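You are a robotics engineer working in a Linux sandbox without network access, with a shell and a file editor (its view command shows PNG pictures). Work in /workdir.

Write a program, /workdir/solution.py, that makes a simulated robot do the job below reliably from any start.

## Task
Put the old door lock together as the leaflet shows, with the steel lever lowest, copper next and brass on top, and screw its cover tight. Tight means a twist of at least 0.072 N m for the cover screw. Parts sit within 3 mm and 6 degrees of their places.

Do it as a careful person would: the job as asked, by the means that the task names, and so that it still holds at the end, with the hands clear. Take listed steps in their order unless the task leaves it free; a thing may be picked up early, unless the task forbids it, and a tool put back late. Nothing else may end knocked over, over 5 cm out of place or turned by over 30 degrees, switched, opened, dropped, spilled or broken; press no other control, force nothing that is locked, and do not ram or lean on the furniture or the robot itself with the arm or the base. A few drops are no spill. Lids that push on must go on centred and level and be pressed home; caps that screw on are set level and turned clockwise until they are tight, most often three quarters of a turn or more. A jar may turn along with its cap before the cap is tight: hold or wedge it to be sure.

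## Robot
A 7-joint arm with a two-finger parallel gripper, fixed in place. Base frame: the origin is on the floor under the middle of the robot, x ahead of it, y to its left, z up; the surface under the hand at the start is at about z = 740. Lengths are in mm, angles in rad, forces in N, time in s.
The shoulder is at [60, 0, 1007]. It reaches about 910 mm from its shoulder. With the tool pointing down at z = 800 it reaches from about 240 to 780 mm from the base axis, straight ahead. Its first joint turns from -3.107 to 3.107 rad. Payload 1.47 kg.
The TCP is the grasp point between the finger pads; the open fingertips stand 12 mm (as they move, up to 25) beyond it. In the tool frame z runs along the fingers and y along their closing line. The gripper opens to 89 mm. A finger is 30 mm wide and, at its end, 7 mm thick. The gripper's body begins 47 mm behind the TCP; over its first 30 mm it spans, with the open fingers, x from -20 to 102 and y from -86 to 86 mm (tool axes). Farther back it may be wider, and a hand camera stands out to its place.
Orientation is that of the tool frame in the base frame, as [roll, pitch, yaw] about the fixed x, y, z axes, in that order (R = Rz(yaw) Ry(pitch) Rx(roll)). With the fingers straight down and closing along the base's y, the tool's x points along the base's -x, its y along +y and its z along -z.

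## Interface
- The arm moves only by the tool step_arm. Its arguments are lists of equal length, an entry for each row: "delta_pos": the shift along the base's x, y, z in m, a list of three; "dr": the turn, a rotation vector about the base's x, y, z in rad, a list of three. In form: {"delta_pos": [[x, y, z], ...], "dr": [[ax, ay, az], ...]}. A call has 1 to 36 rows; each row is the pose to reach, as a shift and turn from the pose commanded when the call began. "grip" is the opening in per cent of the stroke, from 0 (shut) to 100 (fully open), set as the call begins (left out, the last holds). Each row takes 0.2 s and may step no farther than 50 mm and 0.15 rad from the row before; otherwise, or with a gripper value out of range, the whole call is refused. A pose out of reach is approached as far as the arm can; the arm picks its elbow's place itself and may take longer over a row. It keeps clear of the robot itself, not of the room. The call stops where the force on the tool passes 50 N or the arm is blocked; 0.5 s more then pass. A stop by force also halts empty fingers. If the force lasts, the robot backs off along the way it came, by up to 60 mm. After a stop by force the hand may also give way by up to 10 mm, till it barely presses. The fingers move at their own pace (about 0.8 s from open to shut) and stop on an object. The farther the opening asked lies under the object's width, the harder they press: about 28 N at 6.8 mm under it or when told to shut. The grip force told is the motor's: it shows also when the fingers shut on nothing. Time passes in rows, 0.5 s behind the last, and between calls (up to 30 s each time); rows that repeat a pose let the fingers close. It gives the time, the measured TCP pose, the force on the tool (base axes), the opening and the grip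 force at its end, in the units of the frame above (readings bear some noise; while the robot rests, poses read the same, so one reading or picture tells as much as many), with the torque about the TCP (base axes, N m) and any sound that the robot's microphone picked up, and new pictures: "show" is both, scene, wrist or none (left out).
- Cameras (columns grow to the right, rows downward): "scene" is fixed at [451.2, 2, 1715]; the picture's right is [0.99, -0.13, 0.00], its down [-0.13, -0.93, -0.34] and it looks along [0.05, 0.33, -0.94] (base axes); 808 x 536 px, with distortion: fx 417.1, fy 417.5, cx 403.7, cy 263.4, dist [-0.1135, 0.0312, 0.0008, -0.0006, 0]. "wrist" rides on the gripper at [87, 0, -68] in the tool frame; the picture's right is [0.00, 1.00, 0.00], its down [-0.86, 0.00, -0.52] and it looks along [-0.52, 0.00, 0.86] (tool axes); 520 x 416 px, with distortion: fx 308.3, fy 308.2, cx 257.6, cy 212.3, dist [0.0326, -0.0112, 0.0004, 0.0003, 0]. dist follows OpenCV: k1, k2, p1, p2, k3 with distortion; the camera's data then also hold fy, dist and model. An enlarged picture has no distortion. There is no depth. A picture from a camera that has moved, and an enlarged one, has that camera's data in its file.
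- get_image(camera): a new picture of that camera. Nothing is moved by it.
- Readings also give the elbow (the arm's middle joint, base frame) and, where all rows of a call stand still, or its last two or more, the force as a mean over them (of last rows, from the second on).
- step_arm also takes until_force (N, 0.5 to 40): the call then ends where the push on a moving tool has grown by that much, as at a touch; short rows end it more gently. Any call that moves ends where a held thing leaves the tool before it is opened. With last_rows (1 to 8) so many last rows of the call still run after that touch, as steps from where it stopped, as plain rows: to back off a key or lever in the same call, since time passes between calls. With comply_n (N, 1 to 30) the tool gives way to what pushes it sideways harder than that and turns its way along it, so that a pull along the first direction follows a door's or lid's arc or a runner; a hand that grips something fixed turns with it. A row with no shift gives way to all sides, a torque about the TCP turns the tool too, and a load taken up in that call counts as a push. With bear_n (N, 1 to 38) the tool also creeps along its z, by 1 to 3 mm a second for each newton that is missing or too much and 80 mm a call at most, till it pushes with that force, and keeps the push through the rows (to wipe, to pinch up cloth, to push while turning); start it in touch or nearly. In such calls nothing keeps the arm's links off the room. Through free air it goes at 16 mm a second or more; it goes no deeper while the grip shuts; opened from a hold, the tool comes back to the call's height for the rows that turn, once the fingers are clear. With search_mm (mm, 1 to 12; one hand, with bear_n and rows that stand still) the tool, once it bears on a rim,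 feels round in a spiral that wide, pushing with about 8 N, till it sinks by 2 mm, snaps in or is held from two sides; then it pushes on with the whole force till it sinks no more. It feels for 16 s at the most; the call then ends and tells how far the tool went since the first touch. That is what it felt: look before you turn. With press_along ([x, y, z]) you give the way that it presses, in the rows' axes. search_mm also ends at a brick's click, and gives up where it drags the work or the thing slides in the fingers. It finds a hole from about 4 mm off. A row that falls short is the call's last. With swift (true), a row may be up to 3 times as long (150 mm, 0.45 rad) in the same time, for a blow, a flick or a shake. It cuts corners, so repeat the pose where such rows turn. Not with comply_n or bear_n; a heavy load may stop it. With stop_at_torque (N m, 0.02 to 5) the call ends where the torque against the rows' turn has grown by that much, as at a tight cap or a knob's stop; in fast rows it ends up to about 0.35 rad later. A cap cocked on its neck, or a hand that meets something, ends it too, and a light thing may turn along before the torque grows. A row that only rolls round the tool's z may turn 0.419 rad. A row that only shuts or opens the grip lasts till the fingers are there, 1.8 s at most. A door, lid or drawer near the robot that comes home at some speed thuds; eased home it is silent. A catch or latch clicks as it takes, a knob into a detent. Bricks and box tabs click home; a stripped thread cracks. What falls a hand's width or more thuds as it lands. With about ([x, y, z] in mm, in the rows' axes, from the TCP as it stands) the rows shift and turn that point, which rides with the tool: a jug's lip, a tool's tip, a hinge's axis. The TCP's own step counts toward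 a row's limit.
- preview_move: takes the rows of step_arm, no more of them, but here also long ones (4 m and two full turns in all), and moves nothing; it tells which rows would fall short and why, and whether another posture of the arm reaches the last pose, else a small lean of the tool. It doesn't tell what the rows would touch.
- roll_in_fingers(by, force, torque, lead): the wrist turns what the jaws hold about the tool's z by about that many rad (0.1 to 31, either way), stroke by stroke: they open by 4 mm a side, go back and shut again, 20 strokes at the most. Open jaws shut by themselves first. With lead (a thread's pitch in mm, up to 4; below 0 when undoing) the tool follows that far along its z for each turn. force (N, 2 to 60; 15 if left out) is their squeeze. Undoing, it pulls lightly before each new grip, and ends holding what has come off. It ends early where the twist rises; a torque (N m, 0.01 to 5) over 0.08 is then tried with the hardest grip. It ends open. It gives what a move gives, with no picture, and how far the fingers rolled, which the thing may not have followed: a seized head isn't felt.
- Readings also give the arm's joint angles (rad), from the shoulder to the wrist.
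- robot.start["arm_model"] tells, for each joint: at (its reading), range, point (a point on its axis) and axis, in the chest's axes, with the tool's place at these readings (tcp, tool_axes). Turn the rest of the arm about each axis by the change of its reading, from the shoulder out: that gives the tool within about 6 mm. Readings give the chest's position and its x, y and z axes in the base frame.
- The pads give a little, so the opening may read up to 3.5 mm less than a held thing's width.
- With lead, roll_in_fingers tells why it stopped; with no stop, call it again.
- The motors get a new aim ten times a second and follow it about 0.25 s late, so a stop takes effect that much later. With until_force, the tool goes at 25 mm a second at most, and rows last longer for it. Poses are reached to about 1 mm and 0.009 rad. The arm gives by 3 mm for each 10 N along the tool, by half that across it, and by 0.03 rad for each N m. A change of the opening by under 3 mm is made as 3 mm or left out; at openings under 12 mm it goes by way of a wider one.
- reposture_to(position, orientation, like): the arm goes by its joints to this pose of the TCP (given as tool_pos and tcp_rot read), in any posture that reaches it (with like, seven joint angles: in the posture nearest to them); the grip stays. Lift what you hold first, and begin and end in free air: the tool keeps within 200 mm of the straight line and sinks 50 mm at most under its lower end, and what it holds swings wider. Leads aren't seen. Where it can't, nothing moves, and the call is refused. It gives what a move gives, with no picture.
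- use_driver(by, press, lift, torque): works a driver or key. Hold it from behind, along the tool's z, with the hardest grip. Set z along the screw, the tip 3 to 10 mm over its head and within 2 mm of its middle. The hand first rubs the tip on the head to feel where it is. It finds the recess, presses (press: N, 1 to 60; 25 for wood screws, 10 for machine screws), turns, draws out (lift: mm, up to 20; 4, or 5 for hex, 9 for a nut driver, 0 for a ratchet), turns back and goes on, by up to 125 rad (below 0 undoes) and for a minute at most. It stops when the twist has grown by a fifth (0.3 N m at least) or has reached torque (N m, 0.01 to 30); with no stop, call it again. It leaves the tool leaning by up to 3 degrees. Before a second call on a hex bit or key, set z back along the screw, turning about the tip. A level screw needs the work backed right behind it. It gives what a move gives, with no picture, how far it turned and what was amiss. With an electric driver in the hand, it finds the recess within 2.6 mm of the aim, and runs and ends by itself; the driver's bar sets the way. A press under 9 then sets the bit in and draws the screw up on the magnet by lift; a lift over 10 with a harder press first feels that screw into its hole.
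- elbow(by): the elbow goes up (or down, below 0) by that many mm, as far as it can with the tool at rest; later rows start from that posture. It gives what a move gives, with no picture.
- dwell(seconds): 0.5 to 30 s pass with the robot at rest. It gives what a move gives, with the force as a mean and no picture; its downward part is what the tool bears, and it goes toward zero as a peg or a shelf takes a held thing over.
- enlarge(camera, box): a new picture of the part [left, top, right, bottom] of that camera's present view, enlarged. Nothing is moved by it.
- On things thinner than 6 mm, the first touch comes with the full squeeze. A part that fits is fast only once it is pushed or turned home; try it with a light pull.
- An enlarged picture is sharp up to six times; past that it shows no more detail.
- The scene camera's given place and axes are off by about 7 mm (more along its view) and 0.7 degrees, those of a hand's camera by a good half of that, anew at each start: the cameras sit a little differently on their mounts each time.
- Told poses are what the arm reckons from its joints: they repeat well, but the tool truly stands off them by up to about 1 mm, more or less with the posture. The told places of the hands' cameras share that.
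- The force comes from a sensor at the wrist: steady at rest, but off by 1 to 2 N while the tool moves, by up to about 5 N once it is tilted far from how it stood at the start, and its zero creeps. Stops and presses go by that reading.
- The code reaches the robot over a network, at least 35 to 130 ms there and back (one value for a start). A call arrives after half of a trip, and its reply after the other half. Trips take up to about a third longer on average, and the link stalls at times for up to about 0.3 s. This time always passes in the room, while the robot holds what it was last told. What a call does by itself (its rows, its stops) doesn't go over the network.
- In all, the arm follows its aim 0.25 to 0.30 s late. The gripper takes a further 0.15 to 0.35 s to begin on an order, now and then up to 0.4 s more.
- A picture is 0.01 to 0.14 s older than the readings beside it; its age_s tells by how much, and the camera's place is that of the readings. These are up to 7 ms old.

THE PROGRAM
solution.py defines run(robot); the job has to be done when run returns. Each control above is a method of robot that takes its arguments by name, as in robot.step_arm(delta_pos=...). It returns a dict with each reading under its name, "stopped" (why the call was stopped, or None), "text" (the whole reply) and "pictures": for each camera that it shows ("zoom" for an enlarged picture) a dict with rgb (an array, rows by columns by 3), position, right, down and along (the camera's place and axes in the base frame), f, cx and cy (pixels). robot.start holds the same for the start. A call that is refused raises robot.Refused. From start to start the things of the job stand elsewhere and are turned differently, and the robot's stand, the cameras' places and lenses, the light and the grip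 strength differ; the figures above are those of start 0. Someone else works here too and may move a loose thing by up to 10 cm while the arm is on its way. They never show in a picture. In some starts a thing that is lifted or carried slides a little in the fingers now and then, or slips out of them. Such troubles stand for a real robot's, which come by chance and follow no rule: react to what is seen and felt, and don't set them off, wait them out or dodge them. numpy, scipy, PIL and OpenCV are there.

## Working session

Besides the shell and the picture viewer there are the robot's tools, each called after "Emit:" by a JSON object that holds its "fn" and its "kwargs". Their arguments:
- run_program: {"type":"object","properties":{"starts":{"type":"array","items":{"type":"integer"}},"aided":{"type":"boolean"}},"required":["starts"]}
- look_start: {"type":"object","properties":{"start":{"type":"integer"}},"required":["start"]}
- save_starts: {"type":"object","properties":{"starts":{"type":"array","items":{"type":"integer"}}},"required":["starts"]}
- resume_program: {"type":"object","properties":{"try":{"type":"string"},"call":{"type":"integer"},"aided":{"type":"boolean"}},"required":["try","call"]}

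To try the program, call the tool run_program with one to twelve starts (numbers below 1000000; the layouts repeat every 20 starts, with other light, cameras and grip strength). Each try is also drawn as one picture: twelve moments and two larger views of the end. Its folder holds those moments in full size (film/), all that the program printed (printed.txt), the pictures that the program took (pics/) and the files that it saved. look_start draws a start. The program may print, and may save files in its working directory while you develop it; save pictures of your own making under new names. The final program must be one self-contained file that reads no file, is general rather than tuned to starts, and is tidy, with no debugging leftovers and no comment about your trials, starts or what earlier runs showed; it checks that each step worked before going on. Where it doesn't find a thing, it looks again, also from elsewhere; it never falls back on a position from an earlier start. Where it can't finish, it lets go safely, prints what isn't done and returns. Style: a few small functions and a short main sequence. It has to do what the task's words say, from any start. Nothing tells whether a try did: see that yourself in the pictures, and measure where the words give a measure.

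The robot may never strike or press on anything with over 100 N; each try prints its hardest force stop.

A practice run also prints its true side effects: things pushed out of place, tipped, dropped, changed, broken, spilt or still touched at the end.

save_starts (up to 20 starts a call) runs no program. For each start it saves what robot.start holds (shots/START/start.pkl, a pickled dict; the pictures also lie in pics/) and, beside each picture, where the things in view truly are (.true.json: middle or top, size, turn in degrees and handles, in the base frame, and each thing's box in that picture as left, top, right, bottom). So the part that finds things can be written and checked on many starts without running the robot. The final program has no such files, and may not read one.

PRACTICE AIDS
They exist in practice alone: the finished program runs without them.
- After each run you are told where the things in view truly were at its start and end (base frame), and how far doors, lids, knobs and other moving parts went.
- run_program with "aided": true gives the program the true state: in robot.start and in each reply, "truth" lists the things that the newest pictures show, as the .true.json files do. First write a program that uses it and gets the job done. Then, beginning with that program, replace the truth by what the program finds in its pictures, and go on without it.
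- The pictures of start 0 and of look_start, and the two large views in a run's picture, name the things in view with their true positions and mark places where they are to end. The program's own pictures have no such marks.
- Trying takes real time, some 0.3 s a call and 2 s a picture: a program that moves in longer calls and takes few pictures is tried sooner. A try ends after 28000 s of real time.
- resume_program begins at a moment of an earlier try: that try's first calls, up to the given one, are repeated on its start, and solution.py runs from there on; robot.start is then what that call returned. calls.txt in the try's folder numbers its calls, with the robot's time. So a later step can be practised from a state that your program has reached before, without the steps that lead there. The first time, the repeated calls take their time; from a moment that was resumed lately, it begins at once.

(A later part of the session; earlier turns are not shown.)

```bash
cd /workdir; ls; cat build.sh; wc src/*; cat src/a_shapes.py src/b_vision.py
```

```text
__pycache__
build.sh
dev
old
pics
runs
shots
solution.py
src
start0
truths.txt
#!/bin/bash
cd /workdir/src; cat a_shapes.py b_vision.py c_arm.py d_job.py "$@" > ../solution.py; python3 -m py_compile ../solution.py && wc -l ../solution.py
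  221  1402 10097 src/a_shapes.py
  133  1030  7882 src/b_vision.py
  160   891  7154 src/c_arm.py
  456  2680 22244 src/d_job.py
   63   521  4627 src/debug.py
   64   474  3609 src/exp1.py
   32   157  1509 src/exp2.py
 1129  7155 57122 total
"""Puts the old door lock together as its leaflet shows.

Every part is found by fitting a model of its edges to pictures of the wrist camera, measured again
in the fingers just over its place, let down until it touches, and checked by depth and by sight.
Lengths are in mm, angles in degrees, poses are 4 x 4 matrices in the base frame.
"""
from dataclasses import dataclass, field
from itertools import product

import cv2
import numpy as np
from numpy.linalg import inv, norm
from scipy.optimize import least_squares
from scipy.spatial.transform import Rotation


# ---------------------------------------------------------------- poses and solids

def pose(x=0, y=0, z=0, *turn):
    """A shift, and a turn given as a rotation vector."""
    T = np.eye(4)
    T[:3, 3] = x, y, z
    if turn:
        T[:3, :3] = Rotation.from_rotvec(turn, degrees=True).as_matrix()
    return T


def spin(angle):
    return pose(0, 0, 0, 0, 0, angle)


def raised(T, height):
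    return pose(0, 0, height) @ T


def turn_of(T):
    return Rotation.from_matrix(T[:3, :3]).as_rotvec(degrees=True)


def apply(T, points):
    return np.asarray(points, float) @ T[:3, :3].T + T[:3, 3]


def unit(v):
    return v / np.maximum(norm(v, axis=-1, keepdims=True), 1e-9)


def bearing(v):
    return np.degrees(np.arctan2(v[1], v[0]))


def wrap(angle, period=360):
    return (angle + period / 2) % period - period / 2


def rect(x0, x1, y0, y1):
    return np.array([(x0, y0), (x1, y0), (x1, y1), (x0, y1)], float)


def oval(x, y, width, height=None):
    a = np.linspace(0, 2 * np.pi, 32, endpoint=False)
    return np.c_[x + np.cos(a) * width / 2, y + np.sin(a) * (height or width) / 2]


def loft(*levels):
    """A body through (outline, z) levels; outlines run anticlockwise."""
    return np.array([np.c_[outline, np.full(len(outline), z)] for outline, z in levels], float)


def prism(outline, z0, z1):
    return loft((outline, z0), (outline, z1))


def box(x0, x1, y0, y1, z0, z1):
    return prism(rect(x0, x1, y0, y1), z0, z1)


def lathe(x, y, *profile):
    """A round body through (diameter, z) levels."""
    return loft(*[(oval(x, y, diameter), z) for diameter, z in profile])


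def rod(x, y, diameter, z0, z1):
    return lathe(x, y, (diameter, z0), (diameter, z1))


def upright(body):
    return body[..., [0, 2, 1]] * [1, -1, 1]


def edges(body, sign):
    """Each edge of a body as its two ends and the normals of its two faces."""
    after = np.roll(body, -1, 1)
    sides = sign * unit(np.cross(after[:-1] - body[1:], after[1:] - body[:-1]))
    cap = np.broadcast_to(unit(np.cross(body[0], after[0]).sum(0)), body[:1].shape)
    faces = np.concatenate([-cap, sides, cap])
    rings = np.stack([body, after, faces[:-1], faces[1:]], 2)
    ribs = np.stack([body[:-1], body[1:], np.roll(sides, 1, 1), sides], 2)
    return np.concatenate([rings.reshape(-1, 4, 3), ribs.reshape(-1, 4, 3)])


class Shape:
    """Points along the edges of some bodies, and a grid of cells that tells what they hide."""

    def __init__(self, solids, holes=(), cell=0.5):
        self.cell, bodies = cell, [(body, 1) for body in solids] + [(body, -1) for body in holes]
        found = np.concatenate([edges(*body) for body in bodies])
        counts = np.ceil(norm(found[:, 1] - found[:, 0], axis=1) / (3 * cell) + 1e-6).astype(int)
        shares = np.concatenate([(np.arange(n) + 0.5) / n for n in counts])[:, None]
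        found = np.repeat(found, counts, 0)
        self.points = found[:, 0] + shares * (found[:, 1] - found[:, 0])
        self.steps = (found[:, 1] - found[:, 0]) / np.repeat(counts, counts)[:, None]
        self.normals = found[:, 2:]
        self.low, self.high = self.points.min(0) - 2 * cell, self.points.max(0) + 2 * cell
        self.middle, self.radius = (self.low + self.high) / 2, norm(self.high - self.low) / 2
        self.cells = np.zeros(np.ceil((self.high - self.low) / cell).astype(int) + 1, np.uint8)
        for body, sign in bodies:
            self.fill((body - self.low) / cell, int(sign > 0))

    def fill(self, body, value):
        axis = np.ptp(body[0], axis=0).argmin()
        body = body[np.argsort(body[:, 0, axis])]
        levels, layers = body[:, 0, axis], np.moveaxis(self.cells, axis, 0)
        for k in range(int(levels[0] + 0.99), int(levels[-1] + 1.01)):
            place = np.interp(k, levels, np.arange(len(levels)))
            i = min(int(place), len(levels) - 2)
            outline = np.delete(body[i] + (place - i) * (body[i + 1] - body[i]), axis, 1)
            corners = np.rint(outline[:, ::-1] * 16).astype(np.int32)
            layers[k] = cv2.fillPoly(layers[k].copy(), [corners], value, shift=4)

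    def at(self, T):
        return apply(T, self.points[::2])

    def holds(self, points):
        i = np.clip(np.rint((points - self.low) / self.cell).astype(int), 0, np.array(self.cells.shape) - 1)
        return self.cells[i[..., 0], i[..., 1], i[..., 2]] > 0

    def hides(self, points, eye):
        rays = eye - points + 1e-6
        a, b = (self.low - points) / rays, (self.high - points) / rays
        first = np.maximum(np.minimum(a, b).max(1), 2 * self.cell / norm(rays, axis=1))
        last = np.minimum(np.maximum(a, b).min(1), 1)
        hit = last > first
        shares = np.linspace(first[hit], last[hit], 30)[..., None]
        hit[hit] = self.holds(points[hit] + shares * rays[hit]).any(0)
        return hit

    def outline(self, T, eye, others=()):
        """The edge points that show from the eye, past the (shape, pose) pairs in others."""
        own_eye = apply(inv(T), eye)
        front = np.einsum('nkc,nc->nk', self.normals, own_eye - self.points) > 0
        sharp = (self.normals[:, 0] * self.normals[:, 1]).sum(1) < 0.8
        i = np.flatnonzero((front[:, 0] != front[:, 1]) | (sharp & front[:, 0]))
        points = self.points[i] + 1.4 * self.cell * unit((self.normals[i] * front[i, :, None]).sum(1))
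        hidden = self.hides(points, own_eye)
        for shape, place in others:
            hidden |= shape.hides(apply(inv(place) @ T, points), apply(inv(place), eye))
        return i[~hidden]


# ---------------------------------------------------------------- the lock

FLOOR = 21  # the case's frame has its origin on its floor, this far over the bench
DOWELS = (-60, 49), (64, -47)
SCREW_AT, PIVOT_AT, HUB_AT, KEY_AT = (-36, 9), (30, -16), (32, 30), (4, -42)


def case_shape():
    wall = [(-75, -58), (75, -58), (75, 58), (-75, 58), (-75, 39.8), (-71, 39.8), (-71, 54), (71, 54),
            (71, -54), (-71, -54), (-71, -29.9), (-75, -29.9)]
    jig = [box(-95, 95, -78, 78, -FLOOR, -4), box(-30, 30, 58, 72, -4, 6.5), box(-30, 30, -72, -58, -4, 6.5)]
    shell = [box(-75, 75, -58, 58, -4, 0), prism(wall, 0, 16), box(-75, -71, -2.1, 20.1, 0, 16)]
    face = [box(-78, -75, a, b, -4, 16) for a, b in ((-70, -29.9), (-2.1, 20.1), (39.8, 70))]
    fittings = [rod(*SCREW_AT, 11, 0, 16), lathe(*PIVOT_AT, (6, 0), (6, 13), (3.6, 16)),
                rod(*HUB_AT, 27.2, 0, 3.2), rod(*KEY_AT, 12, 0, 2.6), box(0, 3, 22, 38, 0, 6.7),
                rod(23.5, 13.5, 4, 0, 11), rod(40.5, 13.5, 4, 0, 11),
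                box(-18, -14, 21.3, 26.3, 0, 10), box(-18, -14, 33.7, 38.7, 0, 10)]
    for dowel in DOWELS:
        fittings += [rod(*dowel, 9, 0, 16), lathe(*dowel, (4.4, 16), (4.4, 20), (2.2, 22.2))]
    holes = [rod(*SCREW_AT, 5, 4, 16), rod(*HUB_AT, 22.8, 0, 3.2), rod(*KEY_AT, 7.2, 0, 2.6)]
    return Shape(jig + shell + face + fittings, holes)


def lever_shape(belly, gate):
    outline = [(-70, -12), (-42, -12), (-32, -belly), (-18, -belly), (-8, -12), (5, -10), (10, -4), (10, 4),
               (5, 10), (-8, 12), (-70, 12)]
    window = [(-61.8, -4.35), (-40.1, -4.35), (-40.1, 4.35), (-48, 4.35), (-48, gate), (-53.7, gate),
              (-53.7, 4.35), (-61.8, 4.35)]
    return Shape([prism(outline, 0, 3)], [prism(window, 0, 3), rod(0, 0, 6.8, 0, 3)])


def cover_shape():
    a = np.linspace(-2.5, 2.5, 15)
    keyhole = np.r_[np.c_[np.cos(a), np.sin(a)] * 3.4 + KEY_AT, [(-9.3, -40.05), (-9.3, -43.95)]]
    solids = [box(-75, 75, -58, 58, 0, 3.2), box(-18, 17.3, -8, -1, 3.2, 15),
              lathe(*HUB_AT, (22, 3.2), (22, 13), (20, 15))]
    holes = [rod(*HUB_AT, 12, 0, 15), rod(*SCREW_AT, 5.6, 0, 3.2), prism(keyhole, 0, 3.5)]
    return Shape(solids, holes + [rod(*dowel, 5.2, 0, 3.2) for dowel in DOWELS])


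CASE, COVER = case_shape(), cover_shape()
HUB = Shape([rod(0, 0, 22, 0, 15.3), rod(0, 0, 15.6, 15.3, 18.8), box(-3, 3, -19.5, 19.5, 5.8, 13.8)],
            [box(-4.2, 4.2, -4.2, 4.2, 0, 18.8)])
DEAD_BOLT = Shape([box(-65.5, -31.6, -12.8, 12.8, 0, 13.5), box(-31.6, 65.5, -10, 10, 0, 3),
                   lathe(-0.6, 0, (5, 3), (5, 13), (3, 15))], [box(44.5, 56.4, -3.5, 3.5, 0, 3)])
LATCH = Shape([loft((rect(-42, -6.4, -9.05, 9.05), 0), (rect(-31.4, -6.4, -9.05, 9.05), 13.5)),
               box(-6.4, 36.5, -3, 3, 0, 7), box(36.5, 42, -11, 11, 0, 12)])
SCREW = Shape([rod(0, 0, 5, 0, 15.5), lathe(0, 0, (8.6, 15.5), (8.6, 18.7), (6.6, 20))])
ROSE = Shape([lathe(0, 0, (46, 0), (46, 7.5), (42, 9.3), (30, 11.1))], [rod(0, 0, 23.1, 1.5, 11.1)])
KEY = Shape([rod(0, 0, 6, 0, 45), rod(0, 0, 8, 23, 25.5), upright(prism(oval(0, 55, 28, 22), -2, 2))],
            [upright(prism(oval(0, 55, 17, 11), -2, 2))])
KNOB = Shape([box(-4, 4, -4, 4, 0, 27.5), rod(0, 0, 17.8, 27.5, 44),
              lathe(0, 0, (20, 44), (33, 46), (45, 52), (50.4, 58), (50.4, 60), (45.5, 66), (38.5, 71), (20, 74))])
DRIVER = Shape([lathe(0, 0, *profile)[..., [2, 0, 1]] for profile in (
    [(1.8, 0), (5.2, 2), (6, 3.8), (6, 15.7)], [(6, 15.7), (6, 100)],
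    [(12, 100), (20, 101.7), (24.3, 104.5), (26.3, 109.5), (24.4, 119), (25, 126)],
    [(25, 126), (30.3, 141), (32.2, 153), (33, 195), (27, 200), (14, 203.5)])])
RACK = Shape([box(-100, 100, -25, 25, 0, 24)])
LEAFLET = Shape([loft(*[(rect(-210, 210, 0.52 * z, 193 - z / 5), z) for z in np.linspace(0, 266, 25)])], cell=1.5)
FINGER = Shape([box(-15.5, 15.5, -0.3, 7.5, 0, 41), loft((rect(-7, 7, 0, 14), 7), (rect(-8, 8, 0, 15), 35)),
                loft((rect(-16, 16, -1, 14), 41), (rect(-18, 18, -1, 45), 75))])


# ---------------------------------------------------------------- seeing

class Picture:
    def __init__(self, data, mount):
        self.rgb, self.f = data['rgb'], data['f']
        self.lens = np.array([[self.f, 0, data['cx']], [0, data.get('fy', self.f), data['cy']], [0, 0, 1]])
        if 'dist' in data:
            self.rgb = cv2.undistort(self.rgb, self.lens, np.array(data['dist']))
        axes = Rotation.from_matrix(np.c_[data['right'], data['down'], data['along']])
        self.camera = pose(*data['position'], *axes.as_rotvec(degrees=True)) @ mount
        soft = cv2.GaussianBlur(self.rgb.astype(np.float32), (0, 0), 1.0)
        self.slopes = [cv2.Sobel(soft, -1, 1, 0) / 8, cv2.Sobel(soft, -1, 0, 1) / 8]
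        self.grain = 4 * np.median(norm(self.slopes[0], axis=2)) + 0.3

    def project(self, points):
        """Pixels of points given in the camera's frame."""
        return (points / np.maximum(points[..., 2:], 1) @ self.lens.T)[..., :2]

    def outline(self, shape, T, others):
        i = shape.outline(T, self.camera[:3, 3], others)
        pixels = self.project(apply(inv(self.camera) @ T, shape.points[i]))
        return i[((pixels > 3) & (pixels < np.array(self.rgb.shape[1::-1]) - 4)).all(1)]

    def blot(self, shape, T):
        """Wipes out the edges of a thing that is already known."""
        pixels = self.project(apply(inv(self.camera) @ T, shape.points[self.outline(shape, T, ())]))
        keep = np.ones(self.rgb.shape[:2], np.uint8)
        keep[tuple(np.int32(pixels.round()).T[::-1])] = 0
        self.slopes = [slope * cv2.erode(keep, np.ones((7, 7)))[..., None] for slope in self.slopes]

    def directions(self, blur):
        """How clearly an edge runs through each pixel, for each of twelve directions."""
        gx, gy = self.slopes
        strength = (gx * gx + gy * gy).sum(2) + self.grain ** 2
        cos, sin = (cv2.GaussianBlur(c.sum(2) / strength, (0, 0), blur) for c in (gy * gy - gx * gx, -2 * gx * gy))
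        return [np.float32(cos * np.cos(a) + sin * np.sin(a)) for a in np.arange(12) * np.pi / 6]


def nearest_edges(picture, shape, i, C, reach):
    """For points i of a shape at C in the camera's frame: the nearest edge's pixel, normal, clearness and length."""
    points = apply(C, shape.points[i])
    pixels, scale = picture.project(points), picture.f / points[:, 2]
    steps = picture.project(apply(C, shape.points[i] + shape.steps[i])) - pixels
    along = unit(steps)
    across = along[:, ::-1] * [1, -1]
    spread = np.maximum(reach * scale, 1.0)
    half = int(2.5 * np.median(spread)) + 2
    offsets = np.arange(-half, half + 1)
    lines = np.float32(pixels[:, None] + offsets[:, None] * across[:, None])
    gx, gy = (cv2.remap(slope, lines, None, cv2.INTER_LINEAR) for slope in picture.slopes)
    steep, skew = (norm(gx * d[:, None, :1] + gy * d[:, None, 1:], axis=2) for d in (across, along))
    a, b, c = steep[:, :-2], steep[:, 1:-1], steep[:, 2:]
    offsets = offsets[1:-1] + np.clip((c - a) / np.maximum(2 * (2 * b - a - c), 1e-6), -0.5, 0.5)
    clear = np.maximum(b - 1.5 * skew[:, 1:-1], 0) ** 2
    clear = (b >= a) * (b > c) * clear / (clear + picture.grain ** 2) * np.exp(-0.5 * (offsets / spread[:, None]) ** 2)
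    best = np.arange(len(i)), clear.argmax(1)
    return pixels + offsets[best][:, None] * across, across / scale[:, None], clear[best], norm(steps, axis=1) / scale


def adjust(shape, views, place, x, sigma, reach):
    """Refines x, expected within sigma of zero, till the shape at place(x, picture) lies on the views' edges.

    Views are (picture, edge points) pairs. Returns x and the share of the outline that the pictures bear out.
    """
    for reach in np.geomspace(reach, 0.25, 8):
        normal, pull = np.diag(sigma ** -2.0), -x / sigma ** 2
        borne = whole = 1e-6
        for picture, i in views:
            edge, across, clear, length = nearest_edges(picture, shape, i, place(x, picture), reach)
            misses = np.array([((picture.project(apply(place(x + d, picture), shape.points[i])) - edge) * across).sum(1)
                               for d in np.eye(len(x) + 1, len(x), -1) * 0.01])
            slopes = (misses[1:] - misses[0]) / 0.01
            weighted = slopes * clear * length / (10 * np.maximum(reach, norm(across, axis=1)) ** 2)
            normal, pull = normal + weighted @ slopes.T, pull - weighted @ misses[0]
            borne, whole = borne + clear @ length, whole + length.sum()
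        x = x + np.linalg.solve(normal, pull)
    return x, borne / whole if whole > 15 else 0.0


def guesses(picture, shape, frame, T, sigma, others, count):
    """Tries the two freest shifts and the freest turn of a frame that carries the shape at T.

    Returns the offsets at which the outline meets most edges, with their scores, and the step between tries.
    """
    shifts, turn = np.argsort(sigma[:3])[1:], 3 + np.argmax(sigma[3:])
    to_camera, carried = inv(picture.camera) @ frame, inv(frame) @ T
    scale = picture.f / max(apply(to_camera @ carried, shape.middle)[2], 50)
    step = np.clip(sigma[:3].max() / 12, 0.4, 0.4 * np.sqrt(shape.radius))
    grids = [np.arange(-n, n + 1) * step for n in np.int32(2.5 * sigma[shifts] / step)]
    sweep = min(180, 2.5 * sigma[turn])
    angles = np.linspace(-sweep, sweep, 2 * int(np.radians(sweep) * shape.radius / (2 * step)) + 3)
    directions, axes = picture.directions(0.6 * step * scale), to_camera[:3, shifts]
    unlikely = np.add.outer((grids[1] / sigma[shifts[1]]) ** 2, (grids[0] / sigma[shifts[0]]) ** 2)
    tries = []
    for angle in angles:
        x = np.eye(6)[turn] * angle
        C = to_camera @ pose(*x) @ carried
        i = picture.outline(shape, picture.camera @ C, others)
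        points = apply(C, shape.points[i])
        steps = picture.project(apply(C, shape.points[i] + shape.steps[i])) - picture.project(points)
        lengths = np.cumsum(np.r_[1e-9, norm(steps, axis=1)])
        score = np.zeros(unlikely.shape, np.float32)
        for k in np.searchsorted(lengths, np.linspace(0, lengths[-1], 92)[1:-1])[:90 * len(i)] - 1:
            H = picture.lens @ np.c_[axes * step, points[k] + axes @ [grids[0][0], grids[1][0]]]
            direction = directions[round(bearing(steps[k]) / 15) % 12]
            score += cv2.warpPerspective(direction, H, score.shape[::-1], flags=cv2.WARP_INVERSE_MAP)
        score = score / 90 - 0.005 * (unlikely + (angle / sigma[turn]) ** 2)
        peaks = np.argwhere(score == cv2.dilate(score, np.ones((7, 7))))
        for row, column in peaks[np.argsort(-score[tuple(peaks.T)])[:count]]:
            x[shifts] = grids[0][column], grids[1][row]
            tries.append((score[row, column], x.copy()))
    best, ends = [], np.array([shape.low, shape.high])
    for score, x in sorted(tries, key=lambda t: -t[0]):
        if len(best) < count and all(norm(apply(pose(*x) @ carried, ends) - apply(pose(*y) @ carried, ends)) > 4 * step
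                                     for _, y in best):
            best.append((score, x))
    return best, step


def locate(pictures, shape, T, sigma, others=(), frame=None):
    """Where a shape expected at T is, and how well it fits; sigma is the doubt along and about a frame's axes."""
    frame = T @ pose(*shape.middle) if frame is None else frame
    sigma, carried = np.maximum(sigma, 1e-3), inv(frame) @ T
    starts, step = guesses(pictures[0], shape, frame, T, sigma, others, 3)
    fits = [(T, 0.0)]
    for _, x in starts:
        views = [(p, p.outline(shape, frame @ pose(*x) @ carried, others)) for p in pictures]
        x, fit = adjust(shape, [view for view in views if len(view[1])],
                        lambda x, picture: inv(picture.camera) @ frame @ pose(*x) @ carried, x, sigma, 1.2 * step)
        fits.append((frame @ pose(*x) @ carried, fit - 0.003 * ((x / sigma) ** 2).sum()))
    return max(fits, key=lambda found: found[1])
```

```bash
cd /workdir; cat src/c_arm.py
```

```text
# ---------------------------------------------------------------- the hand

DOWN = pose(0, 0, 0, 180, 0, 0)
UP = np.array([0.0, 0.0, 1.0])
STROKE = 89.0


class Trouble(Exception):
    """A step did not work."""


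def hand_pose(point, heading, lean=(0, 0, 0)):
    """The tool pointing down with its camera toward heading, then leant by a level rotation vector."""
    return pose(*point, *lean) @ spin(heading) @ DOWN


def lean_of(T):
    axis = np.cross(-UP, T[:3, 2])
    return unit(axis) * np.degrees(np.arctan2(norm(axis), -T[2, 2]))


def heading_of(T):
    return bearing((pose(0, 0, 0, *-lean_of(T)) @ T)[:3, 0])


def wrist_roll(T):
    """The camera's side, counted from the side away from the robot; the wrist cannot pass 180."""
    return wrap(heading_of(T) - bearing(T[:3, 3]))


def path(start, goal, pace):
    """Poses pace mm apart on a straight line, with the wrist turning the way that its joint allows."""
    shift, lean = (goal - start)[:3, 3], lean_of(goal) - lean_of(start)
    roll = wrist_roll(goal) - wrist_roll(start) + wrap(bearing(goal[:3, 3]) - bearing(start[:3, 3]))
    count = int(max(norm(shift) / pace, (abs(roll) + norm(lean)) / 7)) + 1
    return [hand_pose(start[:3, 3] + share * shift, heading_of(start) + share * roll, lean_of(start) + share * lean)
            for share in np.linspace(0, 1, count + 1)[1:]]


def fingertips(width):
    """How far the fingertips stand beyond the TCP; they swing on 60 mm links."""
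    return np.sqrt(60 ** 2 - (width / 2 - 7) ** 2) - 35.1


def hand_boxes(width):
    """The room that fingers, links, body and camera take, as pairs of corners in the tool's frame."""
    gap, tip = width / 2, fingertips(width)
    right = np.array([[(-15, gap, tip - 41), (15, gap + 7, tip)], [(-6, gap, tip - 41), (6, gap + 13, tip - 7)],
                      [(-20, 0, -77), (20, max(65, gap + 42), tip - 45)], [(-20, 0, -77), (102, 25, -47)],
                      [(-45, 0, -200), (102, 50, -77)]])
    return np.sort(np.concatenate([right, right * [1, -1, 1]]), axis=1)


def clash(T, boxes, points, margin):
    """How many of the points lie in or near boxes carried at T."""
    points = apply(inv(T), points)
    return sum(((points > low - margin) & (points < high + margin)).all(1).sum() for low, high in boxes)


def bottom(T, boxes):
    """The height of the lowest corner of boxes carried at T."""
    return T[2, 3] + (np.array(boxes) * T[2, :3]).min(1).sum(1).min()


class Hand:
    def __init__(self, robot):
        self.robot, self.mount = robot, np.eye(4)
        self.read(robot.start)
        start = Picture(robot.start['pictures']['wrist'], self.mount)
        self.told_camera, self.lens = inv(self.pose) @ start.camera, start.lens
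        self.size = np.array(start.rgb.shape[1::-1])
        self.shoulder = np.add(robot.start['chest position'], robot.start['arm_model']['point'][1])

    def read(self, reply):
        """Takes in a reply; tells whether its call ran to the end."""
        self.reply, self.width = reply, reply['width']
        self.pose = pose(*reply['tool_pos'], *Rotation.from_euler('xyz', reply['tcp_rot']).as_rotvec(degrees=True))
        return not reply['stopped']

    def reaches(self, T):
        wrist = apply(inv(T), self.shoulder) + [0, 0, 247]
        return np.hypot(norm(wrist[:2]) - 76, wrist[2]) < 638 and abs(wrist_roll(T)) < 160

    def follow(self, poses, **options):
        """Runs through poses as seen from the measured one; tells whether nothing stopped the hand."""
        origin = self.pose
        for k in range(0, len(poses), 30):
            rows = poses[k:k + 30]
            shifts = [((T - origin)[:3, 3] / 1000).tolist() for T in rows]
            turns = [np.radians(turn_of(T @ inv(origin))).tolist() for T in rows]
            if not self.read(self.robot.step_arm(delta_pos=shifts, dr=turns, **options)):
                return False
            origin = rows[-1]
        return True

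    def run_along(self, poses):
        if not self.follow(poses + poses[-1:] * 2):
            raise Trouble(self.reply['stopped'])
        if norm((self.pose - poses[-1])[:3, 3]) + norm(turn_of(inv(self.pose) @ poses[-1])) > 10:
            raise Trouble('the arm fell short')

    def go(self, goal, pace=30):
        self.run_along(path(self.pose, goal, pace))

    def rise(self, height):
        goal = raised(self.pose, height)
        self.follow(path(self.pose, goal, 8) + [goal] * 2)

    def settle(self, goal):
        """Goes to a pose and corrects what the readings show to be left over."""
        for _ in range(5):
            self.go(goal, pace=10)
            left = inv(goal) @ self.pose
            if norm(left[:2, 3]) < 0.2 and abs(left[2, 3]) < 0.4 and norm(turn_of(left)) < 0.2:
                break

    def lower(self, goal, beyond=0, up=UP):
        """Comes down the line through goal till it touches, at most so far beyond; returns the way left to goal."""
        start = (self.pose - goal)[:3, 3] @ up
        for height in np.linspace(start, -beyond, int(abs(start + beyond) / 9) + 2)[1:]:
            if not self.follow(path(self.pose, pose(*height * up) @ goal, 2), until_force=4):
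                break
        return (self.pose - goal)[:3, 3] @ up

    def turn(self, angle, **options):
        """Turns clockwise, as seen from above."""
        shares = np.r_[np.linspace(0, 1, int(abs(angle) / 8.55) + 2)[1:], 1]
        turns = np.outer(shares, -UP * np.radians(angle))
        if not self.read(self.robot.step_arm(delta_pos=(0 * turns).tolist(), dr=turns.tolist(), **options)):
            raise Trouble(self.reply['stopped'])

    def grip(self, width):
        if abs(min(width, STROKE) - self.width) > 3:
            self.follow([self.pose] * 3, grip=float(min(width / STROKE * 100, 100)))

    def fingers(self):
        return [(FINGER, self.pose @ spin(side) @ pose(0, self.width / 2, fingertips(self.width), 0, 180, 0))
                for side in (0, 180)]

    def look(self, points=None, margin=0.0):
        """A picture that frames the points with margin mm about them, or the camera's whole view."""
        low, high = np.zeros(2), self.size
        if points is not None:
            seen = apply(inv(self.pose @ self.told_camera @ self.mount), points)
            depth = np.maximum(seen[:, 2:], 20)
            pixels = np.clip((seen / depth @ self.lens.T)[:, :2], 0, self.size)
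            span = np.ptp(pixels, axis=0) + 2 * margin * self.lens[0, 0] / depth.mean()
            half = self.size * np.clip((span / self.size).max(), 1 / 6, 1) / 2
            middle = np.clip((pixels.min(0) + pixels.max(0)) / 2, half, self.size - half)
            low, high = middle - half, middle + half
        reply = self.robot.enlarge(camera='wrist', box=[int(v) for v in (*low, *high)])
        return Picture(reply['pictures']['zoom'], self.mount)

    def viewpoint(self, target, distance):
        """The pose that has the camera straight over the target, with the fingers out of the way."""
        T = hand_pose((0, 0, 0), bearing(target)) @ pose(0, 0, 0, 0, 24, 0)
        T[:3, 3] = target + distance * UP - T[:3, :3] @ self.told_camera[:3, 3]
        return T
```

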